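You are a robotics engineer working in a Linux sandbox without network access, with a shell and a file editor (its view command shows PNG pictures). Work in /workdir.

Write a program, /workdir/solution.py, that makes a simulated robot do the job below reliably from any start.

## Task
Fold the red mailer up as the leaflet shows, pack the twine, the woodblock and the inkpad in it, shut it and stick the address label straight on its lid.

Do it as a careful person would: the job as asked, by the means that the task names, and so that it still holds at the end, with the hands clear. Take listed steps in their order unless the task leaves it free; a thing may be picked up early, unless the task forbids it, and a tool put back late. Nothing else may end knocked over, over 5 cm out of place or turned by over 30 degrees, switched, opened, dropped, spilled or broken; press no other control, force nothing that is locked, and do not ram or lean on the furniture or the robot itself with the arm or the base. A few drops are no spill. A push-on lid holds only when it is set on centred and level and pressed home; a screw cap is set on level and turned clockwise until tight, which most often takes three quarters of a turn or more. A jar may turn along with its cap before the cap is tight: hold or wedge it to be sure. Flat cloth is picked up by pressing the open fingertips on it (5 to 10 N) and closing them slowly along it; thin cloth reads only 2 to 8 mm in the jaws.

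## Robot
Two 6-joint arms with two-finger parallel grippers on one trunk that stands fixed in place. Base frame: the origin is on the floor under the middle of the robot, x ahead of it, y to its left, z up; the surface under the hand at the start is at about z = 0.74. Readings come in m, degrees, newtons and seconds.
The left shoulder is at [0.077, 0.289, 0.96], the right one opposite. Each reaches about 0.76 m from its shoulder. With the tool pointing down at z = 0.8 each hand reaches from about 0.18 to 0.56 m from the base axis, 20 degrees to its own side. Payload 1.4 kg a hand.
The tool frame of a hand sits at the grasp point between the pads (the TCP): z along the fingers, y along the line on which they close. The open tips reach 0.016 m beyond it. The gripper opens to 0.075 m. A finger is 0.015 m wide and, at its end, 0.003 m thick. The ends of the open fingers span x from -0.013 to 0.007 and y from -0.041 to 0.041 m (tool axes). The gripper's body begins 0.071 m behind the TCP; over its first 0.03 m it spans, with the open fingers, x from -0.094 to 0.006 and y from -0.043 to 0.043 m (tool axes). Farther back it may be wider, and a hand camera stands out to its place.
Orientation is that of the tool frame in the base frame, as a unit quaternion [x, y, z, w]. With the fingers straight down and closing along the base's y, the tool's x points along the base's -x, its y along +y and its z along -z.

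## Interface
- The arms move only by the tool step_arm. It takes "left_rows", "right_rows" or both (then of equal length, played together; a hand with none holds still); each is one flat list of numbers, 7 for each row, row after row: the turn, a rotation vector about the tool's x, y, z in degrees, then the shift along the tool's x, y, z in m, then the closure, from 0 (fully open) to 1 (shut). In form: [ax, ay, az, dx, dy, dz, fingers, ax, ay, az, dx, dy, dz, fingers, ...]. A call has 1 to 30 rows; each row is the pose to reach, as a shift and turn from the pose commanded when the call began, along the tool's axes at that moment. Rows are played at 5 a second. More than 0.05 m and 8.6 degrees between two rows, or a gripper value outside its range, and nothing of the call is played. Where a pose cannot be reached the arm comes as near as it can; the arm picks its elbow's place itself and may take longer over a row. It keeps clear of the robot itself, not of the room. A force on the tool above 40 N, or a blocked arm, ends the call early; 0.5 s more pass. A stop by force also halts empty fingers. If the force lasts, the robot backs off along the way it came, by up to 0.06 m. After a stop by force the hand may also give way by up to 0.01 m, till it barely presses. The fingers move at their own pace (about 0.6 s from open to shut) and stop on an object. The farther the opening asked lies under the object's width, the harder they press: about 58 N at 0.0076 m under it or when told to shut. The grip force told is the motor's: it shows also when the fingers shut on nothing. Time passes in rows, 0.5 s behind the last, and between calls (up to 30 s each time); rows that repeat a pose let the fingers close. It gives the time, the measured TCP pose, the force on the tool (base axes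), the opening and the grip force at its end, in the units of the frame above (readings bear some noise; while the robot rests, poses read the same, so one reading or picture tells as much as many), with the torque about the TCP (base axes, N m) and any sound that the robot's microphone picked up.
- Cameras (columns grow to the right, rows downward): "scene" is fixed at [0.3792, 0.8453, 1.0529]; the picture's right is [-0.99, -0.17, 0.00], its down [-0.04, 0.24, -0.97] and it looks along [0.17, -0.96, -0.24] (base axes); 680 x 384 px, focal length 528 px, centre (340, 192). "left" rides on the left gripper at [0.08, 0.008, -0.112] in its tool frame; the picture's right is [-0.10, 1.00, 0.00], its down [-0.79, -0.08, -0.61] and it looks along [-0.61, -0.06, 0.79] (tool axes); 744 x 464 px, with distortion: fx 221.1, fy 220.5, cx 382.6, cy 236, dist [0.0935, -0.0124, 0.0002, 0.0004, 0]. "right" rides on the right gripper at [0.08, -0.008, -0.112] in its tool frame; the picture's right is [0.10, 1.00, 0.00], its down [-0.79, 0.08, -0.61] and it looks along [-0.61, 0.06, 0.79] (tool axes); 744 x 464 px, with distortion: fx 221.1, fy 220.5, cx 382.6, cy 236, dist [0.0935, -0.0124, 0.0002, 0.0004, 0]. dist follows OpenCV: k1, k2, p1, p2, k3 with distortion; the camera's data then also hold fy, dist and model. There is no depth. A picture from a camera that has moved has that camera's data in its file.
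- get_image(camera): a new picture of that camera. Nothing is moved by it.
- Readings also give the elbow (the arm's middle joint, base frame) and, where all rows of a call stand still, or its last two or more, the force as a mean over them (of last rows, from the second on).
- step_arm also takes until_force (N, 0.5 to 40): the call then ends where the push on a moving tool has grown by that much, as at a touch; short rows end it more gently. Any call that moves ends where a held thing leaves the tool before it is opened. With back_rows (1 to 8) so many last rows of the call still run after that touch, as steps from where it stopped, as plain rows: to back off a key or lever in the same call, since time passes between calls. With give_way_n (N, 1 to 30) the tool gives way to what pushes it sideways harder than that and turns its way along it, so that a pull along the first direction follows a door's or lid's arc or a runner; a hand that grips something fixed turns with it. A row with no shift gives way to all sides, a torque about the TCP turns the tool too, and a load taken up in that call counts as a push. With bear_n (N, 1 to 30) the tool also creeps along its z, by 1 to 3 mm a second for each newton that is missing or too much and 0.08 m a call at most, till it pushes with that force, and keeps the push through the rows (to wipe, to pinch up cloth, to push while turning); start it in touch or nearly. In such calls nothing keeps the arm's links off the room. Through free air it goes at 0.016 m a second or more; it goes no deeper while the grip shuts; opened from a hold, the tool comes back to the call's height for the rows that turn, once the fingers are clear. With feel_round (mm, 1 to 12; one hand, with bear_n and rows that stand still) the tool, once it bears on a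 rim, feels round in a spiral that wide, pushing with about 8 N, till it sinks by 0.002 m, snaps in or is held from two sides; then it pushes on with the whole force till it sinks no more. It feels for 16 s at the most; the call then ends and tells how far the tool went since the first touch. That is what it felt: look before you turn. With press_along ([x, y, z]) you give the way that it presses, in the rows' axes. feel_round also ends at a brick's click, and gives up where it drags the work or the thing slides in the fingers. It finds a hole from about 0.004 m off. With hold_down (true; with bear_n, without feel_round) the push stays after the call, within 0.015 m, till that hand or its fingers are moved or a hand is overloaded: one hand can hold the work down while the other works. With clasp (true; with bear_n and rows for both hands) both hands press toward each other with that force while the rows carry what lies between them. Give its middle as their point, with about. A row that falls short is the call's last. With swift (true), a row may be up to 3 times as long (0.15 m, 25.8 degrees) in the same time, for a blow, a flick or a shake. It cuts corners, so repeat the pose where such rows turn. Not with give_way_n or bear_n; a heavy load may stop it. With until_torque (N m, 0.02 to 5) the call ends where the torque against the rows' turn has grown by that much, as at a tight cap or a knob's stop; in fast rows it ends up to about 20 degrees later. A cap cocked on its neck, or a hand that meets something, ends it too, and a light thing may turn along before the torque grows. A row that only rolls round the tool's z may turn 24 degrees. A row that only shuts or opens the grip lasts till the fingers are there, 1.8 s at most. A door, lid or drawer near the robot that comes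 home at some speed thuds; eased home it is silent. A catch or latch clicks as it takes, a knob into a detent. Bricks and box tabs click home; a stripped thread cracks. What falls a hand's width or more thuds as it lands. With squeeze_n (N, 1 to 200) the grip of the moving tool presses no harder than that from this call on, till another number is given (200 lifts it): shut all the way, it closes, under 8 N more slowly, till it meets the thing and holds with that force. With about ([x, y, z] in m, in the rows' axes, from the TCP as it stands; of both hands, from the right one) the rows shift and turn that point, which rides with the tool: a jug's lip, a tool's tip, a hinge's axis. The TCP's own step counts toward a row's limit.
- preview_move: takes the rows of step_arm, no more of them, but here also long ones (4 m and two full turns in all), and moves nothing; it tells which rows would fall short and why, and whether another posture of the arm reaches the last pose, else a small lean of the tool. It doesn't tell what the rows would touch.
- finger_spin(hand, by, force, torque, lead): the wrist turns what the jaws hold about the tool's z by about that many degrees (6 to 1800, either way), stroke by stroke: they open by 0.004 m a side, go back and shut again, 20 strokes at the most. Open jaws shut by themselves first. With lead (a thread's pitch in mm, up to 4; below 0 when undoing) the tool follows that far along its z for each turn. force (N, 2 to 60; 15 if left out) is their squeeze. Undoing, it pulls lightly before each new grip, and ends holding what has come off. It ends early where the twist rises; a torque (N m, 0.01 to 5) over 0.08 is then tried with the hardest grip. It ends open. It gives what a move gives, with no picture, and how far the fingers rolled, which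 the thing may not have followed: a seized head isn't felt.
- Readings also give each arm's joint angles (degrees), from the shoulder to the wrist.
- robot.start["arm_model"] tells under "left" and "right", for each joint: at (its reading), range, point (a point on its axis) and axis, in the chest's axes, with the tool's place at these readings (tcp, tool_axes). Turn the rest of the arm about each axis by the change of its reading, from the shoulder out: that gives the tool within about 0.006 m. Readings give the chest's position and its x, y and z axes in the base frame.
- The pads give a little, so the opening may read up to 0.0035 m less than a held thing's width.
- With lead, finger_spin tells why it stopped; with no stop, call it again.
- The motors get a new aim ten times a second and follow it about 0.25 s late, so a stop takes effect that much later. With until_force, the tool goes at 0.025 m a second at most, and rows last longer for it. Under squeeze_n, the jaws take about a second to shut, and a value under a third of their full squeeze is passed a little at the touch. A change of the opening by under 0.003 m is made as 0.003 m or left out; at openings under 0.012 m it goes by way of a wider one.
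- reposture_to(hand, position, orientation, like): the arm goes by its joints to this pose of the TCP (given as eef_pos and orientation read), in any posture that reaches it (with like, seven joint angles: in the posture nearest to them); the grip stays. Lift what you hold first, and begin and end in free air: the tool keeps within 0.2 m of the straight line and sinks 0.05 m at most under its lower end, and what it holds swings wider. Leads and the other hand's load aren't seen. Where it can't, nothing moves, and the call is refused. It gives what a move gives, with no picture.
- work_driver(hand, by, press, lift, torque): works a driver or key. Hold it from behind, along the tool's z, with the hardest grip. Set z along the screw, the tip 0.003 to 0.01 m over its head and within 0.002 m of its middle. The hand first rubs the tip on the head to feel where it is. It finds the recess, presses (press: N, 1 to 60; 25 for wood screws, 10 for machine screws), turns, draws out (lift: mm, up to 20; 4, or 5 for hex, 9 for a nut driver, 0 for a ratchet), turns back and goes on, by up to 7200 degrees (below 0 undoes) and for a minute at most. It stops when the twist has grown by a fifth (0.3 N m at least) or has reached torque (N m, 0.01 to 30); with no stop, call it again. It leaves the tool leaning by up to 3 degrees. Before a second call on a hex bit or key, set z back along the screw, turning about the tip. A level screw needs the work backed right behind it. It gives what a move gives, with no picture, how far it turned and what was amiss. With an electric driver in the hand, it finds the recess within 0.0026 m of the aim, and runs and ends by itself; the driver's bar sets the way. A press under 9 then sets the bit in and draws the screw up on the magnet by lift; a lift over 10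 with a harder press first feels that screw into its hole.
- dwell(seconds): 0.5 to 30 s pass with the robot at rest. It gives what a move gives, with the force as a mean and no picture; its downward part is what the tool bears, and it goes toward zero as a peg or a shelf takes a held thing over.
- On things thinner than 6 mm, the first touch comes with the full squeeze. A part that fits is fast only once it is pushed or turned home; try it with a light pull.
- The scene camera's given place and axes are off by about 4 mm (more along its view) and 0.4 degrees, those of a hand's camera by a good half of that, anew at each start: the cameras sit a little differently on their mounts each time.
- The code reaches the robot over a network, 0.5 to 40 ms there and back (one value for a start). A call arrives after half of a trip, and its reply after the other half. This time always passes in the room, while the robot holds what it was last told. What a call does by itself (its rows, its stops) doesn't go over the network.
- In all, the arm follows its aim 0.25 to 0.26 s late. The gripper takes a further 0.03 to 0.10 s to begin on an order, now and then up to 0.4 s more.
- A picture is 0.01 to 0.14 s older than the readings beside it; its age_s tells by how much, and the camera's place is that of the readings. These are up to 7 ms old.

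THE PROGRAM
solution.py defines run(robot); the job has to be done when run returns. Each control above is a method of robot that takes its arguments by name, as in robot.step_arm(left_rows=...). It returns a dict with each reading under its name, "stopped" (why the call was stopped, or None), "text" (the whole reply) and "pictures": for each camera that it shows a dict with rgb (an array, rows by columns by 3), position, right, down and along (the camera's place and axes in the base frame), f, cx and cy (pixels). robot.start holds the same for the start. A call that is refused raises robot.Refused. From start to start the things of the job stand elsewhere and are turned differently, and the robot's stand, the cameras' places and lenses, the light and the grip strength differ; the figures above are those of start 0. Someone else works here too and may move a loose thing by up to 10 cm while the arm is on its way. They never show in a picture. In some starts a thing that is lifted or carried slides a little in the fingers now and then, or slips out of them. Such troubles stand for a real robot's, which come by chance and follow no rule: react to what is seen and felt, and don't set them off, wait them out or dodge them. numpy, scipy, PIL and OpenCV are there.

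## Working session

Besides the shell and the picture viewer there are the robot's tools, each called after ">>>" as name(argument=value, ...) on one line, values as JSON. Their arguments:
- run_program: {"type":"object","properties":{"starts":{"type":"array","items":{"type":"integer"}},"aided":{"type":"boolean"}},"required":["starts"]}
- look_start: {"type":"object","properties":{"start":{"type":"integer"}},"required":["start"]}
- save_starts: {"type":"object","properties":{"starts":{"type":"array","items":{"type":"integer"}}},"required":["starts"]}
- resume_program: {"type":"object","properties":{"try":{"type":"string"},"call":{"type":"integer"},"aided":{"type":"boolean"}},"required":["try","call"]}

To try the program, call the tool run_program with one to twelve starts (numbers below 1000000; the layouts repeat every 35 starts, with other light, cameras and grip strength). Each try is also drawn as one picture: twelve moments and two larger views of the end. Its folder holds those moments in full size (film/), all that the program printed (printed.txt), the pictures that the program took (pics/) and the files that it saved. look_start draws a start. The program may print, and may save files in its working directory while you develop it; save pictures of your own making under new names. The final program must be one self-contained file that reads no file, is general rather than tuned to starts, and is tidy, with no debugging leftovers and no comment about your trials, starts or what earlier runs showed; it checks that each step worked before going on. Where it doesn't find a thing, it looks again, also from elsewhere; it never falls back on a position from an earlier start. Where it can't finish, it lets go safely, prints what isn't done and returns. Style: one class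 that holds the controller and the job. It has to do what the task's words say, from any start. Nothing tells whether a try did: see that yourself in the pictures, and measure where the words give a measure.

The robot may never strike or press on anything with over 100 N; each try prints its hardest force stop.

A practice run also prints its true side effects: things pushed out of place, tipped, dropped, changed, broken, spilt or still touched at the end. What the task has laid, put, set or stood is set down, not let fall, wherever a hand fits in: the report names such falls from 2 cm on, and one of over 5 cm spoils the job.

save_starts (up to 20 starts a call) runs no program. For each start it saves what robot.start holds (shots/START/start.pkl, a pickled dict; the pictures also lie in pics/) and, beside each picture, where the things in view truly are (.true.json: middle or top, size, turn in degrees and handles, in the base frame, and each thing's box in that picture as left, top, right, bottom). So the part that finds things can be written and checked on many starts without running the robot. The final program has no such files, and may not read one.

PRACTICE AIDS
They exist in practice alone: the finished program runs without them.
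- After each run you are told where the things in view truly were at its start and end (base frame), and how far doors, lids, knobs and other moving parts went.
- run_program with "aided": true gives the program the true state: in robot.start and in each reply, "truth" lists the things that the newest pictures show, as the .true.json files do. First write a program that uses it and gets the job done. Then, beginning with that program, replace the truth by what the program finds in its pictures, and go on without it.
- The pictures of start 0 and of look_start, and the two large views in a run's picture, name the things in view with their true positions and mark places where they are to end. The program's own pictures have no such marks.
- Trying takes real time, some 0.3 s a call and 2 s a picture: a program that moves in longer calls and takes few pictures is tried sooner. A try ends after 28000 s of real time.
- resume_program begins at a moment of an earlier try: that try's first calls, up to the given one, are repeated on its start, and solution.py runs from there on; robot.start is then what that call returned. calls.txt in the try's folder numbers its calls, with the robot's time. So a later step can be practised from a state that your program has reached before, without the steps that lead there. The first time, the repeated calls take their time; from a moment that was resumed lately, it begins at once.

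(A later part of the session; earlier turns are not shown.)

>>> run_program(starts=[0,1,5,8,9,11,12,13,14,15], aided=true)

```text
start 0: the program ran to its end; ended at 763 s after 470 calls; force stops 0; side effects: none; picture: runs/068_start0/film.png
truly, at the start (base frame, m): red mailer middle [0.474, -0.103, 0.741], turned -37.0 degrees; twine middle [0.672, 0.295, 0.749], turned 90.0 degrees; red mailer inside top [0.477, -0.1, 0.743], turned -37.0 degrees; woodblock middle [0.413, 0.23, 0.749], turned 170.0 degrees; inkpad middle [0.558, 0.28, 0.749], turned 117.0 degrees; address label middle [0.399, -0.369, 0.815], turned -76.0 degrees; red mailer left inner wall middle [0.328, 0.005, 0.741], turned to 0.0 degrees (shut 90.0, open 0.0); red mailer left wall top middle [0.354, -0.014, 0.741], turned to 0.0 degrees (shut 90.0, open 0.0); red mailer left back ear middle [0.436, 0.03, 0.741], turned to 0.0 degrees (shut 90.0, open 0.0); red mailer left outer wall middle [0.38, -0.033, 0.741], turned to -0.0 degrees (shut 90.0, open 0.0); red mailer left lid wing middle [0.497, 0.092, 0.741], turned to 0.0 degrees (shut 90.0, open 0.0); red mailer left front ear middle [0.336, -0.106, 0.741], turned to -0.0 degrees (shut 90.0, open 0.0); red mailer front wall middle [0.423, -0.172, 0.741], turned to 0.0 degrees (shut 90.0, open 0.0); red mailer back wall middle [0.525, -0.035, 0.741], turned to -0.0 degrees (shut 90.0, open 0.0); red mailer lid middle [0.575, 0.033, 0.741], turned to -0.0 degrees (shut 90.0, open 0.0); label feeder middle [0.441, -0.358, 0.777], turned -76.0 degrees
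truly, at the end (base frame, m): address label middle [0.454, -0.018, 0.799], turned -64.0 degrees; label feeder middle [0.441, -0.358, 0.777], turned -76.0 degrees; red mailer left wall top middle [0.403, 0.076, 0.8], turned to 82.3 degrees (shut 90.0, open 0.0); red mailer left outer wall middle [0.402, 0.079, 0.771], turned to 89.6 degrees (shut 90.0, open 0.0); red mailer left inner wall middle [0.405, 0.072, 0.772], turned to 96.9 degrees (shut 90.0, open 0.0); red mailer right wall top middle [0.478, -0.077, 0.8], turned to 80.0 degrees (shut 90.0, open 0.0); folded red t-shirt middle [0.495, -0.594, 0.771], turned -89.0 degrees; red mailer right outer wall middle [0.48, -0.08, 0.771], turned to 89.6 degrees (shut 90.0, open 0.0); red mailer right inner wall middle [0.477, -0.074, 0.772], turned to 99.2 degrees (shut 90.0, open 0.0); folded red t-shirt middle [0.505, -0.59, 0.75], turned -91.0 degrees; red mailer front wall middle [0.39, -0.026, 0.77], turned to 89.4 degrees (shut 90.0, open 0.0); red mailer lid middle [0.441, 0.0, 0.797], turned to 91.5 degrees (shut 90.0, open 0.0); red mailer back wall middle [0.491, 0.024, 0.771], turned to 90.9 degrees (shut 90.0, open 0.0)
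truly, parts that move: red mailer left inner wall turns from 90 (shut) to 0 (open) degrees: 0 at the start, 0 to 107.6 on the way, 96.9 at the end; red mailer left wall top turns from 90 (shut) to 0 (open) degrees: 0 at the start, 0 to 99 on the way, 82.3 at the end; red mailer left back ear turns from 90 (shut) to 0 (open) degrees: 0 at the start, -33.1 to 172 on the way, 89.5 at the end; red mailer left outer wall turns from 90 (shut) to 0 (open) degrees: -0 at the start, -0 to 90.4 on the way, 89.6 at the end; red mailer left lid wing turns from 90 (shut) to 0 (open) degrees: 0 at the start, 0 to 172 on the way, 103.3 at the end; red mailer left front ear turns from 90 (shut) to 0 (open) degrees: -0 at the start, -31.2 to 160.5 on the way, 89.5 at the end; red mailer front wall turns from 90 (shut) to 0 (open) degrees: 0 at the start, 0 to 149.7 on the way, 89.4 at the end; red mailer back wall turns from 90 (shut) to 0 (open) degrees: -0 at the start, -0.1 to 150 on the way, 90.9 at the end

start 1: the program ran to its end; ended at 794 s after 507 calls; force stops 0; side effects: none; picture: runs/068_start1/film.png
truly, at the start (base frame, m): red mailer middle [0.52, -0.024, 0.741], turned 70.0 degrees; twine middle [0.355, 0.202, 0.749], turned -174.0 degrees; red mailer inside top [0.516, -0.023, 0.743], turned 70.0 degrees; woodblock middle [0.506, 0.26, 0.749], turned 132.0 degrees; inkpad middle [0.313, 0.294, 0.749], turned 155.0 degrees; address label middle [0.379, -0.312, 0.815], turned -119.0 degrees; red mailer left lid wing middle [0.327, -0.058, 0.741], turned to 0.0 degrees (shut 90.0, open 0.0); red mailer left back ear middle [0.404, -0.099, 0.741], turned to 0.0 degrees (shut 90.0, open 0.0); red mailer lid middle [0.361, 0.034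, 0.741], turned to -0.0 degrees (shut 90.0, open 0.0); red mailer back wall middle [0.44, 0.005, 0.741], turned to -0.0 degrees (shut 90.0, open 0.0); red mailer tuck flap middle [0.286, 0.061, 0.741], turned to -0.0 degrees (shut 90.0, open 0.0); red mailer left wall top middle [0.469, -0.165, 0.741], turned to 0.0 degrees (shut 90.0, open 0.0); red mailer left outer wall middle [0.48, -0.135, 0.741], turned to -0.0 degrees (shut 90.0, open 0.0); red mailer left inner wall middle [0.458, -0.195, 0.741], turned to 0.0 degrees (shut 90.0, open 0.0); red mailer right lid wing middle [0.394, 0.126, 0.741], turned to 0.0 degrees (shut 90.0, open 0.0); label feeder middle [0.417, -0.333, 0.777], turned -119.0 degrees
truly, at the end (base frame, m): address label middle [0.451, -0.035, 0.799], turned -96.0 degrees; label feeder middle [0.417, -0.333, 0.777], turned -119.0 degrees; red mailer right wall top middle [0.438, -0.1, 0.8], turned to 82.6 degrees (shut 90.0, open 0.0); red mailer right outer wall middle [0.438, -0.103, 0.771], turned to 89.6 degrees (shut 90.0, open 0.0); folded red t-shirt middle [0.445, -0.595, 0.771], turned -89.0 degrees; red mailer right inner wall middle [0.439, -0.096, 0.772], turned to 96.7 degrees (shut 90.0, open 0.0); red mailer left wall top middle [0.453, 0.07, 0.8], turned to 83.1 degrees (shut 90.0, open 0.0); folded red t-shirt middle [0.455, -0.591, 0.75], turned -91.0 degrees; red mailer left outer wall middle [0.453, 0.073, 0.771], turned to 89.6 degrees (shut 90.0, open 0.0); red mailer front wall middle [0.389, -0.01, 0.77], turned to 89.4 degrees (shut 90.0, open 0.0); red mailer lid middle [0.446, -0.015, 0.797], turned to 91.5 degrees (shut 90.0, open 0.0)
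truly, parts that move: red mailer left lid wing turns from 90 (shut) to 0 (open) degrees: 0 at the start, 0 to 172 on the way, 103.3 at the end; red mailer left back ear turns from 90 (shut) to 0 (open) degrees: 0 at the start, -59 to 172 on the way, 89.5 at the end; red mailer lid turns from 90 (shut) to 0 (open) degrees: -0 at the start, -43.1 to 91.5 on the way, 91.5 at the end; red mailer back wall turns from 90 (shut) to 0 (open) degrees: -0 at the start, -0.1 to 157 on the way, 90.9 at the end; red mailer tuck flap turns from 90 (shut) to 0 (open) degrees: -0 at the start, -18.3 to 116 on the way, 88 at the end; red mailer left wall top turns from 90 (shut) to 0 (open) degrees: 0 at the start, 0 to 98.8 on the way, 83.1 at the end; red mailer left outer wall turns from 90 (shut) to 0 (open) degrees: -0 at the start, -0 to 90.5 on the way, 89.6 at the end; red mailer left inner wall turns from 90 (shut) to 0 (open) degrees: 0 at the start, 0 to 108.3 on the way, 96.2 at the end

start 5: the program ran to its end; ended at 759 s after 486 calls; force stops 0; side effects: none; picture: runs/068_start5/film.png
truly, at the start (base frame, m): red mailer middle [0.471, -0.14, 0.741], turned 129.0 degrees; twine middle [0.429, 0.228, 0.749], turned -64.0 degrees; red mailer inside top [0.468, -0.142, 0.743], turned 129.0 degrees; woodblock middle [0.536, 0.137, 0.749], turned 140.0 degrees; inkpad middle [0.382, 0.133, 0.749], turned 113.0 degrees; address label middle [0.593, -0.436, 0.815], turned -78.0 degrees; red mailer lid middle [0.339, -0.246, 0.741], turned to -0.0 degrees (shut 90.0, open 0.0); red mailer right lid wing middle [0.277, -0.17, 0.741], turned to 0.0 degrees (shut 90.0, open 0.0); red mailer back wall middle [0.405, -0.194, 0.741], turned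 to -0.0 degrees (shut 90.0, open 0.0); red mailer tuck flap middle [0.277, -0.296, 0.741], turned to -0.0 degrees (shut 90.0, open 0.0); red mailer right back ear middle [0.337, -0.107, 0.741], turned to 0.0 degrees (shut 90.0, open 0.0); red mailer left lid wing middle [0.4, -0.323, 0.741], turned to 0.0 degrees (shut 90.0, open 0.0); red mailer left back ear middle [0.475, -0.278, 0.741], turned to 0.0 degrees (shut 90.0, open 0.0); red mailer right outer wall middle [0.398, -0.048, 0.741], turned to -0.0 degrees (shut 90.0, open 0.0); red mailer right wall top middle [0.377, -0.023, 0.741], turned to 0.0 degrees (shut 90.0, open 0.0); red mailer left outer wall middle [0.545, -0.231, 0.741], turned to -0.0 degrees (shut 90.0, open 0.0)
truly, at the end (base frame, m): address label middle [0.461, -0.012, 0.799], turned -64.0 degrees; red mailer left wall top middle [0.412, 0.08, 0.8], turned to 82.3 degrees (shut 90.0, open 0.0); red mailer left outer wall middle [0.411, 0.083, 0.771], turned to 89.6 degrees (shut 90.0, open 0.0); red mailer left inner wall middle [0.414, 0.077, 0.772], turned to 97.0 degrees (shut 90.0, open 0.0); red mailer right wall top middle [0.485, -0.074, 0.8], turned to 83.4 degrees (shut 90.0, open 0.0); red mailer right outer wall middle [0.487, -0.077, 0.771], turned to 89.6 degrees (shut 90.0, open 0.0); red mailer front wall middle [0.398, -0.021, 0.77], turned to 89.4 degrees (shut 90.0, open 0.0); label feeder middle [0.635, -0.427, 0.777], turned -78.0 degrees; red mailer lid middle [0.45, 0.004, 0.797], turned to 91.5 degrees (shut 90.0, open 0.0); folded red t-shirt middle [0.445, -0.695, 0.771], turned -89.0 degrees; folded red t-shirt middle [0.455, -0.691, 0.75], turned -91.0 degrees
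truly, parts that move: red mailer lid turns from 90 (shut) to 0 (open) degrees: -0 at the start, -44.7 to 91.5 on the way, 91.5 at the end; red mailer right lid wing turns from 90 (shut) to 0 (open) degrees: 0 at the start, -1.3 to 172 on the way, 102 at the end; red mailer back wall turns from 90 (shut) to 0 (open) degrees: -0 at the start, -0.1 to 157.5 on the way, 90.9 at the end; red mailer tuck flap turns from 90 (shut) to 0 (open) degrees: -0 at the start, -18.1 to 116 on the way, 88 at the end; red mailer right back ear turns from 90 (shut) to 0 (open) degrees: 0 at the start, -60.3 to 167.8 on the way, 89.5 at the end; red mailer left lid wing turns from 90 (shut) to 0 (open) degrees: 0 at the start, 0 to 172 on the way, 103.2 at the end; red mailer left back ear turns from 90 (shut) to 0 (open) degrees: 0 at the start, -60.3 to 172 on the way, 89.5 at the end; red mailer right outer wall turns from 90 (shut) to 0 (open) degrees: -0 at the start, -0 to 90.5 on the way, 89.6 at the end

start 8: the program ran to its end; ended at 618 s after 404 calls; force stops 0; side effects: none; picture: runs/068_start8/film.png
truly, at the start (base frame, m): red mailer middle [0.47, -0.074, 0.741], turned -114.0 degrees; twine middle [0.405, 0.149, 0.749], turned -34.0 degrees; red mailer inside top [0.474, -0.075, 0.743], turned -114.0 degrees; woodblock middle [0.574, 0.284, 0.749], turned -128.0 degrees; inkpad middle [0.771, 0.209, 0.749], turned 106.0 degrees; address label middle [0.645, -0.359, 0.815], turned -66.0 degrees; red mailer right front ear middle [0.349, -0.14, 0.741], turned to -0.0 degrees (shut 90.0, open 0.0); red mailer right outer wall middle [0.422, -0.181, 0.741], turned to -0.0 degrees (shut 90.0, open 0.0); red mailer right wall top middle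 [0.409, -0.211, 0.741], turned to 0.0 degrees (shut 90.0, open 0.0); red mailer front wall middle [0.392, -0.039, 0.741], turned to 0.0 degrees (shut 90.0, open 0.0); red mailer right inner wall middle [0.396, -0.24, 0.741], turned to 0.0 degrees (shut 90.0, open 0.0); red mailer left front ear middle [0.438, 0.061, 0.741], turned to -0.0 degrees (shut 90.0, open 0.0); red mailer right back ear middle [0.503, -0.208, 0.741], turned to 0.0 degrees (shut 90.0, open 0.0); red mailer left outer wall middle [0.518, 0.034, 0.741], turned to -0.0 degrees (shut 90.0, open 0.0); red mailer left wall top middle [0.531, 0.063, 0.741], turned to 0.0 degrees (shut 90.0, open 0.0); red mailer back wall middle [0.548, -0.108, 0.741], turned to -0.0 degrees (shut 90.0, open 0.0)
truly, at the end (base frame, m): red mailer middle [0.466, 0.001, 0.741], turned -100.0 degrees; twine middle [0.488, -0.023, 0.752], turned 17.0 degrees; woodblock middle [0.471, 0.03, 0.752], turned 171.0 degrees; inkpad middle [0.792, 0.192, 0.749], turned 119.0 degrees; address label middle [0.645, -0.359, 0.815], turned -66.0 degrees; red mailer left lid wing middle [0.552, 0.086, 0.854], turned to 0.4 degrees (shut 90.0, open 0.0); red mailer left back ear middle [0.512, 0.079, 0.77], turned to 89.5 degrees (shut 90.0, open 0.0); red mailer left wall top middle [0.48, 0.085, 0.8], turned to 81.3 degrees (shut 90.0, open 0.0); red mailer left inner wall middle [0.48, 0.081, 0.772], turned to 97.9 degrees (shut 90.0, open 0.0); red mailer left front ear middle [0.449, 0.09, 0.769], turned to 89.5 degrees (shut 90.0, open 0.0); red mailer lid middle [0.535, -0.011, 0.853], turned to -13.0 degrees (shut 90.0, open 0.0); red mailer back wall middle [0.522, -0.009, 0.771], turned to 89.1 degrees (shut 90.0, open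 0.0); red mailer tuck flap middle [0.554, -0.014, 0.931], turned to 1.4 degrees (shut 90.0, open 0.0); red mailer front wall middle [0.41, 0.011, 0.77], turned to 90.0 degrees (shut 90.0, open 0.0); red mailer right lid wing middle [0.519, -0.108, 0.854], turned to -0.1 degrees (shut 90.0, open 0.0); red mailer right wall top middle [0.451, -0.083, 0.8], turned to 81.1 degrees (shut 90.0, open 0.0)
truly, parts that move: red mailer right front ear turns from 90 (shut) to 0 (open) degrees: -0 at the start, -32.1 to 163.6 on the way, 89.5 at the end; red mailer right outer wall turns from 90 (shut) to 0 (open) degrees: -0 at the start, -0 to 90.5 on the way, 89.6 at the end; red mailer right wall top turns from 90 (shut) to 0 (open) degrees: 0 at the start, -0.1 to 92 on the way, 81.1 at the end; red mailer front wall turns from 90 (shut) to 0 (open) degrees: 0 at the start, 0 to 150 on the way, 90 at the end; red mailer right inner wall turns from 90 (shut) to 0 (open) degrees: 0 at the start, 0 to 110.8 on the way, 98.1 at the end; red mailer left front ear turns from 90 (shut) to 0 (open) degrees: -0 at the start, -32.1 to 165.3 on the way, 89.5 at the end; red mailer right back ear turns from 90 (shut) to 0 (open) degrees: 0 at the start, -35.8 to 160.4 on the way, 89.5 at the end; red mailer left outer wall turns from 90 (shut) to 0 (open) degrees: -0 at the start, -0.2 to 90.5 on the way, 89.6 at the end

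start 9: the program ran to its end; ended at 761 s after 497 calls; force stops 0; side effects: none; picture: runs/068_start9/film.png
truly, at the start (base frame, m): red mailer middle [0.548, -0.07, 0.741], turned 115.0 degrees; twine middle [0.733, 0.188, 0.749], turned -88.0 degrees; red mailer inside top [0.544, -0.072, 0.743], turned 115.0 degrees; woodblock middle [0.604, 0.172, 0.749], turned 47.0 degrees; inkpad middle [0.401, 0.165, 0.749], turned -62.0 degrees; address label middle [0.442, -0.442, 0.815], turned -129.0 degrees; red mailer tuck flap middle [0.321, -0.174, 0.741], turned to -0.0 degrees (shut 90.0, open 0.0); red mailer lid middle [0.394, -0.141, 0.741], turned to -0.0 degrees (shut 90.0, open 0.0); red mailer right lid wing middle [0.352, -0.052, 0.741], turned to 0.0 degrees (shut 90.0, open 0.0); red mailer left lid wing middle [0.434, -0.23, 0.741], turned to 0.0 degrees (shut 90.0, open 0.0); red mailer back wall middle [0.47, -0.106, 0.741], turned to -0.0 degrees (shut 90.0, open 0.0); red mailer right back ear middle [0.425, -0.005, 0.741], turned to 0.0 degrees (shut 90.0, open 0.0); red mailer left back ear middle [0.517, -0.205, 0.741], turned to 0.0 degrees (shut 90.0, open 0.0); red mailer right outer wall middle [0.499, 0.037, 0.741], turned to -0.0 degrees (shut 90.0, open 0.0); red mailer right wall top middle [0.485, 0.066, 0.741], turned to 0.0 degrees (shut 90.0, open 0.0); red mailer right inner wall middle [0.472, 0.095, 0.741], turned to 0.0 degrees (shut 90.0, open 0.0)
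truly, at the end (base frame, m): address label middle [0.459, -0.018, 0.799], turned -92.0 degrees; label feeder middle [0.475, -0.469, 0.777], turned -129.0 degrees; red mailer left wall top middle [0.461, 0.09, 0.8], turned to 80.3 degrees (shut 90.0, open 0.0); red mailer left outer wall middle [0.461, 0.093, 0.771], turned to 89.6 degrees (shut 90.0, open 0.0); red mailer right wall top middle [0.456, -0.08, 0.8], turned to 78.9 degrees (shut 90.0, open 0.0); red mailer left inner wall middle [0.461, 0.086, 0.772], turned to 98.9 degrees (shut 90.0, open 0.0); red mailer right outer wall middle [0.456, -0.084, 0.771], turned to 89.6 degrees (shut 90.0, open 0.0); red mailer front wall middle [0.402, 0.006, 0.77], turned to 89.4 degrees (shut 90.0, open 0.0); red mailer lid middle [0.459, 0.005, 0.797], turned to 91.5 degrees (shut 90.0, open 0.0)
truly, parts that move: red mailer tuck flap turns from 90 (shut) to 0 (open) degrees: -0 at the start, -18.7 to 116 on the way, 88 at the end; red mailer lid turns from 90 (shut) to 0 (open) degrees: -0 at the start, -33.4 to 91.5 on the way, 91.5 at the end; red mailer right lid wing turns from 90 (shut) to 0 (open) degrees: 0 at the start, -1.3 to 172 on the way, 101.9 at the end; red mailer left lid wing turns from 90 (shut) to 0 (open) degrees: 0 at the start, 0 to 172 on the way, 103.3 at the end; red mailer back wall turns from 90 (shut) to 0 (open) degrees: -0 at the start, -0.1 to 150.1 on the way, 90.9 at the end; red mailer right back ear turns from 90 (shut) to 0 (open) degrees: 0 at the start, -33.6 to 160 on the way, 89.5 at the end; red mailer left back ear turns from 90 (shut) to 0 (open) degrees: 0 at the start, -12.9 to 167.7 on the way, 89.5 at the end; red mailer right outer wall turns from 90 (shut) to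 0 (open) degrees: -0 at the start, -0 to 90.5 on the way, 89.6 at the end

start 11: the program ran to its end; ended at 574 s after 380 calls; force stops 0; side effects: none; picture: runs/068_start11/film.png
truly, at the start (base frame, m): red mailer middle [0.478, -0.038, 0.741], turned -52.0 degrees; twine middle [0.271, 0.212, 0.749], turned -70.0 degrees; red mailer inside top [0.481, -0.035, 0.743], turned -52.0 degrees; woodblock middle [0.447, 0.232, 0.749], turned -10.0 degrees; inkpad middle [0.253, 0.021, 0.749], turned 88.0 degrees; address label middle [0.5, -0.398, 0.815], turned -128.0 degrees; red mailer front wall middle [0.411, -0.09, 0.741], turned to 0.0 degrees (shut 90.0, open 0.0); red mailer right front ear middle [0.479, -0.176, 0.741], turned to -0.0 degrees (shut 90.0, open 0.0); red mailer left inner wall middle [0.365, 0.105, 0.741], turned to 0.0 degrees (shut 90.0, open 0.0); red mailer left wall top middle [0.385, 0.08, 0.741], turned to 0.0 degrees (shut 90.0, open 0.0); red mailer left front ear middle [0.344, -0.004, 0.741], turned to -0.0 degrees (shut 90.0, open 0.0); red mailer left outer wall middle [0.405, 0.055, 0.741], turned to -0.0 degrees (shut 90.0, open 0.0); red mailer right outer wall middle [0.55, -0.13, 0.741], turned to -0.0 degrees (shut 90.0, open 0.0); red mailer right wall top middle [0.57, -0.155, 0.741], turned to 0.0 degrees (shut 90.0, open 0.0); red mailer left back ear middle [0.476, 0.101, 0.741], turned to 0.0 degrees (shut 90.0, open 0.0); red mailer right inner wall middle [0.59, -0.18, 0.741], turned to 0.0 degrees (shut 90.0, open 0.0)
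truly, at the end (base frame, m): red mailer middle [0.412, -0.032, 0.741], turned -105.0 degrees; twine middle [0.432, -0.058, 0.752], turned -16.0 degrees; woodblock middle [0.416, -0.001, 0.752], turned -16.0 degrees; inkpad middle [0.271, -0.216, 0.749], turned 89.0 degrees; address label middle [0.5, -0.398, 0.815], turned -128.0 degrees; red mailer right wall top middle [0.391, -0.115, 0.8], turned to 80.1 degrees (shut 90.0, open 0.0); red mailer right outer wall middle [0.39, -0.118, 0.771], turned to 89.6 degrees (shut 90.0, open 0.0); red mailer right inner wall middle [0.392, -0.111, 0.772], turned to 99.1 degrees (shut 90.0, open 0.0); red mailer right lid wing middle [0.456, -0.145, 0.854], turned to -0.1 degrees (shut 90.0, open 0.0); red mailer front wall middle [0.357, -0.018, 0.77], turned to 89.2 degrees (shut 90.0, open 0.0); red mailer back wall middle [0.467, -0.047, 0.771], turned to 89.1 degrees (shut 90.0, open 0.0); red mailer lid middle [0.481, -0.05, 0.853], turned to -13.1 degrees (shut 90.0, open 0.0); red mailer tuck flap middle [0.499, -0.055, 0.931], turned to 1.5 degrees (shut 90.0, open 0.0); red mailer left inner wall middle [0.433, 0.046, 0.772], turned to 99.1 degrees (shut 90.0, open 0.0); red mailer left wall top middle [0.434, 0.05, 0.8], turned to 80.1 degrees (shut 90.0, open 0.0); red mailer left outer wall middle [0.434, 0.053, 0.771], turned to 89.6 degrees (shut 90.0, open 0.0)
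truly, parts that move: red mailer front wall turns from 90 (shut) to 0 (open) degrees: 0 at the start, 0 to 151.7 on the way, 89.2 at the end; red mailer right front ear turns from 90 (shut) to 0 (open) degrees: -0 at the start, -38.6 to 163.9 on the way, 89.5 at the end; red mailer left inner wall turns from 90 (shut) to 0 (open) degrees: 0 at the start, 0 to 111.1 on the way, 99.1 at the end; red mailer left wall top turns from 90 (shut) to 0 (open) degrees: 0 at the start, 0 to 88.1 on the way, 80.1 at the end; red mailer left front ear turns from 90 (shut) to 0 (open) degrees: -0 at the start, -38.6 to 159.7 on the way, 89.5 at the end; red mailer left outer wall turns from 90 (shut) to 0 (open) degrees: -0 at the start, -0 to 90.5 on the way, 89.6 at the end; red mailer right outer wall turns from 90 (shut) to 0 (open) degrees: -0 at the start, -1.2 to 90.5 on the way, 89.6 at the end; red mailer right wall top turns from 90 (shut) to 0 (open) degrees: 0 at the start, 0 to 91.9 on the way, 80.1 at the end

start 12: the program ran to its end; ended at 771 s after 490 calls; force stops 0; side effects: none; picture: runs/068_start12/film.png
truly, at the start (base frame, m): red mailer middle [0.381, -0.043, 0.741], turned 157.0 degrees; twine middle [0.504, 0.132, 0.749], turned -179.0 degrees; red mailer inside top [0.38, -0.047, 0.743], turned 157.0 degrees; woodblock middle [0.327, 0.229, 0.749], turned 2.0 degrees; inkpad middle [0.477, 0.212, 0.749], turned -24.0 degrees; address label middle [0.514, -0.404, 0.815], turned -116.0 degrees; red mailer back wall middle [0.348, -0.122, 0.741], turned to -0.0 degrees (shut 90.0, open 0.0); red mailer lid middle [0.314, -0.199, 0.741], turned to -0.0 degrees (shut 90.0, open 0.0); red mailer right back ear middle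 [0.247, -0.077, 0.741], turned to 0.0 degrees (shut 90.0, open 0.0); red mailer right lid wing middle [0.224, -0.161, 0.741], turned to 0.0 degrees (shut 90.0, open 0.0); red mailer right front ear middle [0.314, 0.078, 0.741], turned to -0.0 degrees (shut 90.0, open 0.0); red mailer right outer wall middle [0.273, 0.003, 0.741], turned to -0.0 degrees (shut 90.0, open 0.0); red mailer left back ear middle [0.449, -0.164, 0.741], turned to 0.0 degrees (shut 90.0, open 0.0); red mailer left lid wing middle [0.404, -0.238, 0.741], turned to 0.0 degrees (shut 90.0, open 0.0); red mailer tuck flap middle [0.283, -0.272, 0.741], turned to -0.0 degrees (shut 90.0, open 0.0); red mailer right wall top middle [0.244, 0.016, 0.741], turned to -0.0 degrees (shut 90.0, open 0.0)
truly, at the end (base frame, m): address label middle [0.435, -0.048, 0.799], turned -95.0 degrees; red mailer right outer wall middle [0.426, -0.112, 0.771], turned to 89.6 degrees (shut 90.0, open 0.0); label feeder middle [0.553, -0.423, 0.777], turned -116.0 degrees; red mailer right inner wall middle [0.426, -0.105, 0.772], turned to 99.3 degrees (shut 90.0, open 0.0); red mailer left wall top middle [0.438, 0.061, 0.8], turned to 82.0 degrees (shut 90.0, open 0.0); red mailer left outer wall middle [0.439, 0.064, 0.771], turned to 89.6 degrees (shut 90.0, open 0.0); red mailer front wall middle [0.375, -0.02, 0.77], turned to 89.4 degrees (shut 90.0, open 0.0); red mailer lid middle [0.433, -0.024, 0.797], turned to 91.5 degrees (shut 90.0, open 0.0); folded red t-shirt middle [0.395, -0.695, 0.771], turned -89.0 degrees; folded red t-shirt middle [0.405, -0.691, 0.75], turned -91.0 degrees
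truly, parts that move: red mailer back wall turns from 90 (shut) to 0 (open) degrees: -0 at the start, -0.1 to 150.2 on the way, 90.9 at the end; red mailer lid turns from 90 (shut) to 0 (open) degrees: -0 at the start, -33.3 to 91.5 on the way, 91.5 at the end; red mailer right back ear turns from 90 (shut) to 0 (open) degrees: 0 at the start, -33.6 to 156.1 on the way, 89.5 at the end; red mailer right lid wing turns from 90 (shut) to 0 (open) degrees: 0 at the start, -1.2 to 172 on the way, 101.7 at the end; red mailer right front ear turns from 90 (shut) to 0 (open) degrees: -0 at the start, -37.1 to 165.1 on the way, 89.5 at the end; red mailer right outer wall turns from 90 (shut) to 0 (open) degrees: -0 at the start, -0 to 90.5 on the way, 89.6 at the end; red mailer left back ear turns from 90 (shut) to 0 (open) degrees: 0 at the start, -12.9 to 172 on the way, 89.5 at the end; red mailer left lid wing turns from 90 (shut) to 0 (open) degrees: 0 at the start, 0 to 172 on the way, 103.3 at the end

start 13: the program ran to its end; ended at 797 s after 506 calls; force stops 1, the hardest at 40 N; side effects: none; picture: runs/068_start13/film.png
truly, at the start (base frame, m): red mailer middle [0.286, -0.145, 0.741], turned -119.0 degrees; twine middle [0.538, -0.024, 0.749], turned -108.0 degrees; red mailer inside top [0.289, -0.147, 0.743], turned -119.0 degrees; woodblock middle [0.368, 0.106, 0.749], turned 52.0 degrees; inkpad middle [0.442, 0.084, 0.749], turned -92.0 degrees; address label middle [0.349, -0.437, 0.815], turned -123.0 degrees; red mailer left front ear middle [0.265, -0.009, 0.741], turned to -0.0 degrees (shut 90.0, open 0.0); red mailer left inner wall middle [0.373, 0.014, 0.741], turned to 0.0 degrees (shut 90.0, open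 0.0); red mailer left wall top middle [0.358, -0.014, 0.741], turned to 0.0 degrees (shut 90.0, open 0.0); red mailer left outer wall middle [0.342, -0.042, 0.741], turned to -0.0 degrees (shut 90.0, open 0.0); red mailer right back ear middle [0.307, -0.282, 0.741], turned to 0.0 degrees (shut 90.0, open 0.0); red mailer back wall middle [0.361, -0.186, 0.741], turned to -0.0 degrees (shut 90.0, open 0.0); red mailer right outer wall middle [0.23, -0.248, 0.741], turned to -0.0 degrees (shut 90.0, open 0.0); red mailer right lid wing middle [0.388, -0.313, 0.741], turned to 0.0 degrees (shut 90.0, open 0.0); red mailer lid middle [0.435, -0.226, 0.741], turned to -0.0 degrees (shut 90.0, open 0.0); red mailer right wall top middle [0.214, -0.277, 0.741], turned to 0.0 degrees (shut 90.0, open 0.0)
truly, at the end (base frame, m): address label middle [0.45, -0.016, 0.8], turned -92.0 degrees; label feeder middle [0.385, -0.461, 0.777], turned -123.0 degrees; red mailer left wall top middle [0.448, 0.088, 0.8], turned to 82.0 degrees (shut 90.0, open 0.0); red mailer right wall top middle [0.445, -0.082, 0.8], turned to 81.7 degrees (shut 90.0, open 0.0); red mailer left outer wall middle [0.448, 0.091, 0.771], turned to 89.6 degrees (shut 90.0, open 0.0); red mailer right outer wall middle [0.445, -0.086, 0.771], turned to 89.6 degrees (shut 90.0, open 0.0); red mailer right inner wall middle [0.445, -0.079, 0.772], turned to 97.5 degrees (shut 90.0, open 0.0); red mailer front wall middle [0.39, 0.004, 0.77], turned to 89.4 degrees (shut 90.0, open 0.0); red mailer lid middle [0.447, 0.003, 0.797], turned to 91.4 degrees (shut 90.0, open 0.0); leaflet middle [0.709, -0.303, 0.873], turned -105.0 degrees; folded red t-shirt middle [0.345, -0.745, 0.771], turned -89.0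 degrees; folded red t-shirt middle [0.355, -0.741, 0.75], turned -91.0 degrees
truly, parts that move: red mailer left front ear turns from 90 (shut) to 0 (open) degrees: -0 at the start, -54 to 160.3 on the way, 89.5 at the end; red mailer left inner wall turns from 90 (shut) to 0 (open) degrees: 0 at the start, 0 to 109 on the way, 97.3 at the end; red mailer left wall top turns from 90 (shut) to 0 (open) degrees: 0 at the start, 0 to 98.9 on the way, 82 at the end; red mailer left outer wall turns from 90 (shut) to 0 (open) degrees: -0 at the start, -0 to 90.4 on the way, 89.6 at the end; red mailer right back ear turns from 90 (shut) to 0 (open) degrees: 0 at the start, -58.9 to 160.5 on the way, 89.5 at the end; red mailer back wall turns from 90 (shut) to 0 (open) degrees: -0 at the start, -0.1 to 157.2 on the way, 91 at the end; red mailer right outer wall turns from 90 (shut) to 0 (open) degrees: -0 at the start, -0 to 90.4 on the way, 89.6 at the end; red mailer right lid wing turns from 90 (shut) to 0 (open) degrees: 0 at the start, -1.2 to 172 on the way, 101.9 at the end

start 14: the program ran to its end; ended at 776 s after 483 calls; force stops 0; side effects: none; picture: runs/068_start14/film.png
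truly, at the start (base frame, m): red mailer middle [0.479, -0.161, 0.741], turned -60.0 degrees; twine middle [0.353, 0.135, 0.749], turned -9.0 degrees; red mailer inside top [0.482, -0.159, 0.743], turned -60.0 degrees; woodblock middle [0.581, 0.107, 0.749], turned 179.0 degrees; inkpad middle [0.514, 0.105, 0.749], turned 143.0 degrees; address label middle [0.411, -0.543, 0.815], turned -88.0 degrees; red mailer front wall middle [0.405, -0.203, 0.741], turned to 0.0 degrees (shut 90.0, open 0.0); red mailer left front ear middle [0.351, -0.107, 0.741], turned to -0.0 degrees (shut 90.0, open 0.0); red mailer right front ear middle [0.46, -0.298, 0.741], turned to -0.0 degrees (shut 90.0, open 0.0); red mailer left outer wall middle [0.421, -0.059, 0.741], turned to -0.0 degrees (shut 90.0, open 0.0); red mailer left wall top middle [0.405, -0.031, 0.741], turned to 0.0 degrees (shut 90.0, open 0.0); red mailer right outer wall middle [0.537, -0.263, 0.741], turned to -0.0 degrees (shut 90.0, open 0.0); red mailer left inner wall middle [0.389, -0.003, 0.741], turned to 0.0 degrees (shut 90.0, open 0.0); red mailer right wall top middle [0.553, -0.291, 0.741], turned to 0.0 degrees (shut 90.0, open 0.0); red mailer back wall middle [0.553, -0.119, 0.741], turned to -0.0 degrees (shut 90.0, open 0.0); red mailer left back ear middle [0.498, -0.024, 0.741], turned to 0.0 degrees (shut 90.0, open 0.0)
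truly, at the end (base frame, m): address label middle [0.441, -0.01, 0.799], turned -67.0 degrees; label feeder middle [0.453, -0.541, 0.777], turned -88.0 degrees; red mailer left wall top middle [0.402, 0.083, 0.8], turned to 80.5 degrees (shut 90.0, open 0.0); red mailer left outer wall middle [0.401, 0.086, 0.771], turned to 89.6 degrees (shut 90.0, open 0.0); red mailer left inner wall middle [0.404, 0.08, 0.772], turned to 98.7 degrees (shut 90.0, open 0.0); red mailer right wall top middle [0.47, -0.073, 0.8], turned to 81.6 degrees (shut 90.0, open 0.0); red mailer right outer wall middle [0.472, -0.076, 0.771], turned to 89.6 degrees (shut 90.0, open 0.0); red mailer front wall middle [0.384, -0.018, 0.77], turned to 89.4 degrees (shut 90.0, open 0.0); red mailer lid middle [0.437, 0.005, 0.797], turned to 91.5 degrees (shut 90.0, open 0.0)
truly, parts that move: red mailer front wall turns from 90 (shut) to 0 (open) degrees: 0 at the start, 0 to 153.5 on the way, 89.4 at the end; red mailer left front ear turns from 90 (shut) to 0 (open) degrees: -0 at the start, -45.9 to 163.2 on the way, 89.5 at the end; red mailer right front ear turns from 90 (shut) to 0 (open) degrees: -0 at the start, -45.9 to 164 on the way, 89.5 at the end; red mailer left outer wall turns from 90 (shut) to 0 (open) degrees: -0 at the start, -0 to 90.5 on the way, 89.6 at the end; red mailer left wall top turns from 90 (shut) to 0 (open) degrees: 0 at the start, 0 to 98.3 on the way, 80.5 at the end; red mailer right outer wall turns from 90 (shut) to 0 (open) degrees: -0 at the start, -1.6 to 90.4 on the way, 89.6 at the end; red mailer left inner wall turns from 90 (shut) to 0 (open) degrees: 0 at the start, 0 to 111.1 on the way, 98.7 at the end; red mailer right wall top turns from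 90 (shut) to 0 (open) degrees: 0 at the start, 0 to 99.4 on the way, 81.6 at the end

start 15: the program ran to its end; ended at 803 s after 489 calls; force stops 1, the hardest at 49 N; side effects: none; picture: runs/068_start15/film.png
truly, at the start (base frame, m): red mailer middle [0.325, -0.111, 0.741], turned -71.0 degrees; twine middle [0.538, 0.232, 0.749], turned 7.0 degrees; red mailer inside top [0.329, -0.11, 0.743], turned -71.0 degrees; woodblock middle [0.221, 0.208, 0.749], turned -35.0 degrees; inkpad middle [0.409, 0.165, 0.749], turned -168.0 degrees; address label middle [0.356, -0.436, 0.815], turned -98.0 degrees; red mailer left inner wall middle [0.265, 0.061, 0.741], turned to 0.0 degrees (shut 90.0, open 0.0); red mailer left wall top middle [0.276, 0.031, 0.741], turned to 0.0 degrees (shut 90.0, open 0.0); red mailer left back ear middle [0.368, 0.021, 0.741], turned to 0.0 degrees (shut 90.0, open 0.0); red mailer left outer wall middle [0.286, 0.0, 0.741], turned to -0.0 degrees (shut 90.0, open 0.0); red mailer left lid wing middle [0.453, 0.038, 0.741], turned to 0.0 degrees (shut 90.0, open 0.0); red mailer front wall middle [0.245, -0.139, 0.741], turned to 0.0 degrees (shut 90.0, open 0.0); red mailer left front ear middle [0.209, -0.035, 0.741], turned to -0.0 degrees (shut 90.0, open 0.0); red mailer right front ear middle [0.282, -0.242, 0.741], turned to -0.0 degrees (shut 90.0, open 0.0); red mailer right outer wall middle [0.364, -0.222, 0.741], turned to -0.0 degrees (shut 90.0, open 0.0); red mailer back wall middle [0.406, -0.083, 0.741], turned to -0.0 degrees (shut 90.0, open 0.0)
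truly, at the end (base frame, m): address label middle [0.455, -0.03, 0.8], turned -91.0 degrees; label feeder middle [0.399, -0.442, 0.777], turned -98.0 degrees; red mailer right wall top middle [0.437, -0.091, 0.8], turned to 83.2 degrees (shut 90.0, open 0.0); red mailer left wall top middle [0.439, 0.08, 0.8], turned to 82.5 degrees (shut 90.0, open 0.0); red mailer right outer wall middle [0.437, -0.094, 0.771], turned to 89.6 degrees (shut 90.0, open 0.0); red mailer left outer wall middle [0.439, 0.083, 0.771], turned to 89.6 degrees (shut 90.0, open 0.0); folded red t-shirt middle [0.345, -0.645, 0.771], turned -89.0 degrees; red mailer left inner wall middle [0.439, 0.076, 0.772], turned to 96.8 degrees (shut 90.0, open 0.0); folded red t-shirt middle [0.355, -0.641, 0.75], turned -91.0 degrees; red mailer front wall middle [0.381, -0.005, 0.77], turned to 89.4 degrees (shut 90.0, open 0.0); red mailer lid middle [0.438, -0.006, 0.797], turned to 91.5 degrees (shut 90.0, open 0.0)
truly, parts that move: red mailer left inner wall turns from 90 (shut) to 0 (open) degrees: 0 at the start, 0 to 109.7 on the way, 96.8 at the end; red mailer left wall top turns from 90 (shut) to 0 (open) degrees: 0 at the start, 0 to 98.9 on the way, 82.5 at the end; red mailer left back ear turns from 90 (shut) to 0 (open) degrees: 0 at the start, -11.2 to 172 on the way, 89.5 at the end; red mailer left outer wall turns from 90 (shut) to 0 (open) degrees: -0 at the start, -0 to 90.5 on the way, 89.6 at the end; red mailer left lid wing turns from 90 (shut) to 0 (open) degrees: 0 at the start, 0 to 172 on the way, 103.3 at the end; red mailer front wall turns from 90 (shut) to 0 (open) degrees: 0 at the start, 0 to 152.4 on the way, 89.4 at the end; red mailer left front ear turns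 from 90 (shut) to 0 (open) degrees: -0 at the start, -40.8 to 164.3 on the way, 89.5 at the end; red mailer right front ear turns from 90 (shut) to 0 (open) degrees: -0 at the start, -40.8 to 165.4 on the way, 89.5 at the end
```

```bash
cd /workdir; for r in runs/068*; do echo "## $r $(tail -1 $r/log.txt | sed 's/  */ /g; s/\[ /[/g')"; grep -E "!!.*(stopped|thud)|lost|REACH|EXC" $r/log.txt | cut -c1-170; done; for n in 8 11; do grep -E "inkpad|drag|   tip" runs/068_start$n/log.txt | sed 's/  */ /g; s/\[ /[/g' | cut -c1-130 | head -32; done
```

```text
## runs/068_start0  rel twi [19 23 12] -139 t0 woo [-31 -6 12] -90 t0 ink [21 -26 12] -91 t0 add [21 4 59] 0 t2
## runs/068_start1  rel twi [19 23 12] 115 t0 woo [-34 -3 12] -91 t0 ink [21 -27 12] -180 t0 add [19 8 59] -1 t2
## runs/068_start11  rel twi [20 26 12] 89 t0 woo [-31 -4 12] 89 t0 ink [214 -89 9] -166 t0 add [331 180 75] -23 t0
[573] EXC Trouble('the left hand is held up on its way') ['transfer: held = self.pick_up(name, turn, lean)', 'pick_up: self.go(LEFT, raised(self.hold(self.things[name], t
## runs/068_start12  rel twi [19 24 12] 89 t0 woo [-31 -4 12] 89 t0 ink [23 -26 12] -91 t0 add [24 5 59] -1 t2
## runs/068_start13  rel twi [20 22 12] 53 t0 woo [-29 -2 12] 87 t0 ink [22 -27 12] 90 t0 add [19 4 60] -1 t2
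[98] REACH left [35 82 14 59 86 -4] -12.796709813569008 pick_up<transfer<set_a
[99] REACH left [35 79 25 50 86 -4] -1.1061692617463645 settle<pick_up<transfe
[100] REACH left [35 79 25 50 86 -4] -0.7725514332103209 settle<pick_up<transfe
[101] REACH left [35 79 25 50 86 -4] -0.3709147572052398 settle<pick_up<transfe
[103] REACH left [35 81 14 60 86 -4] -13.909860024315059 pick_up<transfer<set_a
   !![782] stopped in row 9 (left hand): the force on the tool passed its limit at 40 N ;  stick_label<chain<expe
## runs/068_start14  rel twi [17 27 12] 155 t0 woo [-19 9 12] -110 t0 ink [22 -27 12] 179 t0 add [16 -1 59] 0 t2
## runs/068_start15  rel twi [20 26 12] 56 t0 woo [-30 -2 12] 89 t0 ink [23 -23 12] -179 t0 add [24 17 60] 0 t2
   !![734] stopped in row 3 (right hand): the force on the tool passed its limit at 49 N ;  take_label<stick_label
## runs/068_start5  rel twi [57 -19 12] -14 t0 woo [4 -16 12] -120 t0 ink [22 -26 12] 179 t0 add [19 5 59] 1 t2
## runs/068_start8  rel twi [20 26 12] 117 t0 woo [-29 -0 12] -89 t0 ink [-245 288 9] -141 t0 add [323 239 75] 34 t0
[618] EXC Trouble('the inkpad could not be moved') ['<lambda>: *[(f"pack the {name}", lambda name=name: self.pack(name)) fo', 'pack: self.set_aside(name, np.maximum(np.ab
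## runs/068_start9  rel twi [21 23 12] 42 t0 woo [-31 -1 12] 90 t0 ink [23 -25 12] 0 t0 add [23 2 59] 0 t2
[58] seen inkpad 1.18 [762 200] err [-9 -9] 0 z749 tilt0
[501] ===== 9 pack the inkpad real 783
[506] seen inkpad 0.96 [765 207] err [-6 -2] -2 z749 tilt0
[506] pack inkpad ease -0.032 0 52
[509] seen inkpad 0.96 [765 209] err [-6 0] -2 z749 tilt0
[509] aside inkpad [535 235] room 0.114 ease -0.032 0 52 -30
[509] drag inkpad 0.060
[516] drag grip: |l [-256 254 3] F[-1 7 -1] g19.8/0
[516] tip [-10 -0 5] [75 -21 -63] [28 96 0]
[522] seen inkpad 0.93 [771 203] err [-6 0] -1 z749 tilt0
[524] seen inkpad 0.91 [768 206] err [-9 3] 0 z749 tilt0
[524] aside inkpad [535 235] room 0.114 ease -0.057 0 52 -30
[524] drag inkpad 0.056
[532] drag grip: |l [-255 259 5] F[-1 -5 1] g19.8/0
[532] tip [-9 2 7] [77 -9 -63] [12 99 0]
[539] seen inkpad 0.93 [775 205] err [-7 -1] -4 z749 tilt0
[541] seen inkpad 0.92 [771 207] err [-11 1] -6 z749 tilt0
[541] aside inkpad [535 235] room 0.114 ease -0.043 0 52 -30
[541] drag inkpad 0.052
[549] drag grip: |l [-258 261 5] F[1 -4 1] g19.8/0
[549] tip [-9 3 6] [78 -0 -63] [0 100 0]
[555] seen inkpad 0.93 [775 205] err [-7 -1] -4 z749 tilt0
[557] seen inkpad 0.92 [771 208] err [-11 2] -4 z749 tilt0
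[557] aside inkpad [535 235] room 0.114 ease -0.047 0 52 -30
[557] drag inkpad 0.053
[565] drag grip: |l [-256 261 2] F[-1 10 -0] g19.8/0
[565] tip [-9 0 4] [76 -17 -63] [22 97 0]
[572] seen inkpad 0.93 [776 200] err [-8 -2] -4 z749 tilt0
[574] seen inkpad 0.92 [772 199] err [-12 -3] 0 z749 tilt0
[574] aside inkpad [535 230] room 0.109 ease -0.071 0 52 -30
[574] drag inkpad 0.050
[582] drag grip: |l [-246 265 6] F[-1 7 1] g20.1/0
[59] seen inkpad 1.44 [250 22] err [-4 1] 1 z749 tilt0
[91] seen inkpad 0.91 [250 21] err [-4 -0] -1 z749 tilt0
[91] aside inkpad [265 -215] room 0.054 ease 0.023 270 20 -90
[95] seen inkpad 0.92 [247 21] err [-6 -0] 1 z749 tilt0
[559] ===== 9 pack the inkpad real 821
[562] seen inkpad 0.81 [270 -216] err [-1 0] 1 z749 tilt0
[562] pack inkpad ease 0.014 270 20
```

```bash
cd /workdir; f() { sed 's/  */ /g; s/\[ /[/g' | cut -c1-220; }; tail -8 runs/068_start11/log.txt | f | head -5; echo; sed -n '/===== 7/,/===== 10/p' runs/068_start5/log.txt | f; for n in 13 15; do sed -n '/===== 12/,$p' runs/068_start$n/log.txt | f; done; grep -h -E " wall:| out:" runs/068*/log.txt | f
```

```text
[562] seen inkpad 0.81 [270 -216] err [-1 0] 1 z749 tilt0
[562] pack inkpad ease 0.014 270 20
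 !![568] left hand out of reach, : row 10 (row 10: the arm would meet the other arm; short by 0.014 m and 4.0 degrees) pick_up<transfer<pack<
 !![570] left hand out of reach, : row 1 (row 1: the arm would meet the other arm; short by 0.01 m and 3.0 degrees) pick_up<transfer<pack<
 !![572] left hand out of reach, : row 1 (row 1: the arm would meet the other arm; short by 0.008 m and 2.0 degrees) pick_up<transfer<pack<

[476] ===== 7 pack the twine real 732
[483] seen twine 0.90 [292 269] err [-11 1] 0 z749 tilt0
[483] look#105 pack<chain<experiment< err [-8 -0 -0] 
[483] pack twine ease 0.052 280 34
[488] seen twine 0.92 [292 267] err [-11 -1] 0 z749 tilt0
[491] gripped: Linner 98 |box [419 -32 -105 0] |l [-255 -194 4] F[-1 -0 0] g45.4/55
[492] lifted: |l [-256 -193 36] F[1 -0 -2] g45.4/56
[499] look#108 transfer<pack<chain<ex err [-9 1 0] 
[504] down: |l [19 28 6] F[-2 -3 4] g45.4/56
[508] seen twine 0.88 [432 -57] err [-7 -0] 0 z752 tilt0
[508] look#111 pack<chain<experiment< err [-9 0 -0] 
[508] pack twine ease 0.011 340 45
[511] ===== 8 pack the woodblock real 780
[514] seen woodblock 0.81 [583 194] err [-11 -2] 0 z749 tilt0
[514] look#114 pack<chain<experiment< err [-10 -1 -1] 
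[514] pack woodblock ease 0.032 180 34
[518] seen woodblock 0.65 [583 196] err [-11 0] -2 z749 tilt0
[522] gripped: |l [-267 106 3] F[1 -1 1] g35.2/58
[522] lifted: |l [-268 107 35] F[1 -0 -2] g35.2/58
[528] look#117 transfer<pack<chain<ex err [-9 1 -0] 
[533] down: |l [-30 -2 5] F[-1 -4 4] g35.2/58
[537] seen woodblock 0.80 [434 -58] err [10 -55] 56 z752 tilt0
[537] seen woodblock 0.84 [417 -3] err [-7 0] -1 z752 tilt0
[537] look#120 pack<chain<experiment< err [-8 2 -0] 
[537] pack woodblock ease -0.001 180 34
[540] ===== 9 pack the inkpad real 826
[543] seen inkpad 0.92 [534 267] err [-9 -1] 2 z749 tilt0
[543] look#123 pack<chain<experiment< err [-9 -0 -0] 
[543] pack inkpad ease 0.089 0 14
[546] seen inkpad 0.88 [533 268] err [-10 -0] 1 z749 tilt0
[550] gripped: |l [-321 40 3] F[-1 0 2] g33.0/57
[551] lifted: |l [-321 38 36] F[0 0 -2] g33.0/58
[555] look#126 transfer<pack<chain<ex err [-9 -0 -0] 
[559] down: |l [24 -22 5] F[3 3 2] g33.0/58
[564] seen inkpad 0.72 [382 -48] err [-10 0] 2 z752 tilt0
[566] seen inkpad 0.72 [382 -49] err [-10 -1] 0 z752 tilt0
[566] look#130 pack<chain<experiment< err [-10 0 -0] 
[566] pack inkpad ease 0.002 270 14
[568] ===== 10 fold the wings real 869
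[706] ===== 12 stick the label on real 1083
[716] seen label 0.84 [342 -434] err [-7 4] 1 z815 tilt0
[716] label plan (np.float64(0.0216), (0, 180, -20, 45), array([0, 0, -91]))
[726] seen label 0.85 [346 -435] err [-4 2] 1 z815 tilt0
[730] pinched: |r [430 -113 82] F[1 2 2] g0.3/56
[730] pinch [1 -27 8] 48
[733] peeled: |r [420 -129 179] F[-0 0 -1] g0.3/56
[744] laid: |r [18 -22 67] F[3 -0 2] g0.3/56
[754] pinned: |box [446 3 -91 0] |l [18 15 59] F[1 5 10] g0.0/43 |r [18 -20 66] F[2 -0 1] g0.3/56
 !![758] right hand out of reach, : row 17 (row 17: the arm would meet the other arm; short by 0.007 m and 0.0 degrees) / the right forearm leant on something, up to 7 N lay_label<stick_label<
 !![759] the right forearm leant on something, up to 6 N reset_aims<lay_label<s
 !![782] stopped in row 9 (left hand): the force on the tool passed its limit at 40 N ; stick_label<chain<expe
[784] dabbed: Ltop 82 
[786] seen label 0.99 [446 -15] err [-4 1] 0 z800 tilt2
[797] DONE
[797] END real 1204: front 89 lid 91 tuck 88 Louter 90 Ltop 82 Linner 97 Lwing 103 Router 90 Rtop 82 Rinner 98 Rwing 102 
 rel twi [20 22 12] 53 t0 woo [-29 -2 12] 87 t0 ink [22 -27 12] 90 t0 add [19 4 60] -1 t2
[711] ===== 12 stick the label on real 1076
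[721] seen label 0.83 [358 -432] err [2 4] 0 z815 tilt0
[721] label plan (np.float64(0.0195), (0, 180, 0, 30), array([0, -0, -90]))
[730] seen label 0.78 [356 -430] err [0 6] 0 z815 tilt0
 !![734] stopped in row 3 (right hand): the force on the tool passed its limit at 49 N ; take_label<stick_label
[735] pinched: |r [426 -103 89] F[-6 -8 13] g0.3/58
[735] pinch [3 -20 15] 51
[739] peeled: |r [421 -127 178] F[-1 0 -0] g0.3/58
[749] laid: |box [438 -6 -91 0] |r [21 -14 70] F[1 0 3] g0.3/58
[760] pinned: |l [17 16 59] F[0 6 8] g0.0/43 |r [23 -10 70] F[0 0 3] g0.3/58
[790] dabbed: 
[792] seen label 0.86 [454 -29] err [-1 1] 0 z800 tilt2
[803] DONE
[803] END real 1190: front 89 lid 92 tuck 88 Louter 90 Ltop 82 Linner 97 Lwing 103 Router 90 Rtop 83 Rinner 96 Rwing 102 
 rel twi [20 26 12] 56 t0 woo [-30 -2 12] 89 t0 ink [23 -23 12] -179 t0 add [24 17 60] 0 t2
[640] wall: |l [-58 -15 73] F[-0 2 2] g4.1/58 |r [87 -10 58] F[1 -0 19] g0.0/45
[642] out: lid 72 Lwing 103 |box [447 5 -94 0] |l [-112 -38 80] F[1 -0 -2] g12.6/0 |r [86 -10 58] F[1 -1 16] g0.0/45
[696] wall: |l [-61 -15 73] F[0 1 1] g3.6/54 |r [87 -11 57] F[1 0 18] g0.0/41
[698] out: lid 73 Lwing 103 |l [-117 -38 80] F[1 -0 -3] g11.8/0 |r [86 -11 57] F[1 -1 18] g0.0/41
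[670] wall: |box [435 -24 -94 0] |l [-58 -14 72] F[-0 1 3] g4.1/50 |r [86 -12 57] F[1 -1 17] g0.0/38
[672] out: lid 72 Lwing 103 |l [-114 -37 80] F[1 0 -1] g11.5/0 |r [85 -12 57] F[2 -1 17] g0.0/38
[689] wall: |l [-59 -15 72] F[-1 1 2] g3.9/56 |r [87 -12 57] F[4 0 20] g0.0/43
[692] out: lid 73 Lwing 103 |box [449 3 -91 0] |l [-114 -37 81] F[-0 -1 3] g11.7/0 |r [86 -13 57] F[3 -1 18] g0.0/43
[650] wall: |box [445 -7 -89 0] |l [-58 -14 71] F[-1 1 3] g4.0/57 |r [85 -14 57] F[3 -3 18] g0.0/39
[652] out: lid 73 Lwing 103 |l [-112 -38 80] F[1 1 -3] g11.7/0 |r [84 -14 57] F[2 -1 17] g0.0/39
[694] wall: |l [-57 -16 71] F[0 2 3] g4.2/58 |r [86 -12 57] F[1 -2 18] g0.0/44
[696] out: lid 73 Lwing 103 |box [442 -4 -89 0] |l [-110 -42 80] F[0 1 -5] g13.1/0 |r [85 -13 57] F[1 -2 16] g0.0/45
[642] wall: |l [-57 -12 71] F[-1 0 3] g4.5/58 |r [86 -13 58] F[1 2 15] g0.0/40
[644] out: lid 72 Ltop 82 Lwing 103 |box [436 -35 -95 0] |l [-111 -37 79] F[-0 1 -3] g12.8/0 |r [85 -14 58] F[1 1 13] g0.0/39
[664] wall: |l [-57 -15 72] F[0 1 4] g4.2/59 |r [87 -12 57] F[1 -1 19] g0.0/45
[666] out: lid 71 Lwing 103 |box [461 5 -91 0] |l [-109 -41 82] F[-0 1 -2] g13.1/0 |r [86 -12 57] F[1 -0 18] g0.0/46
```

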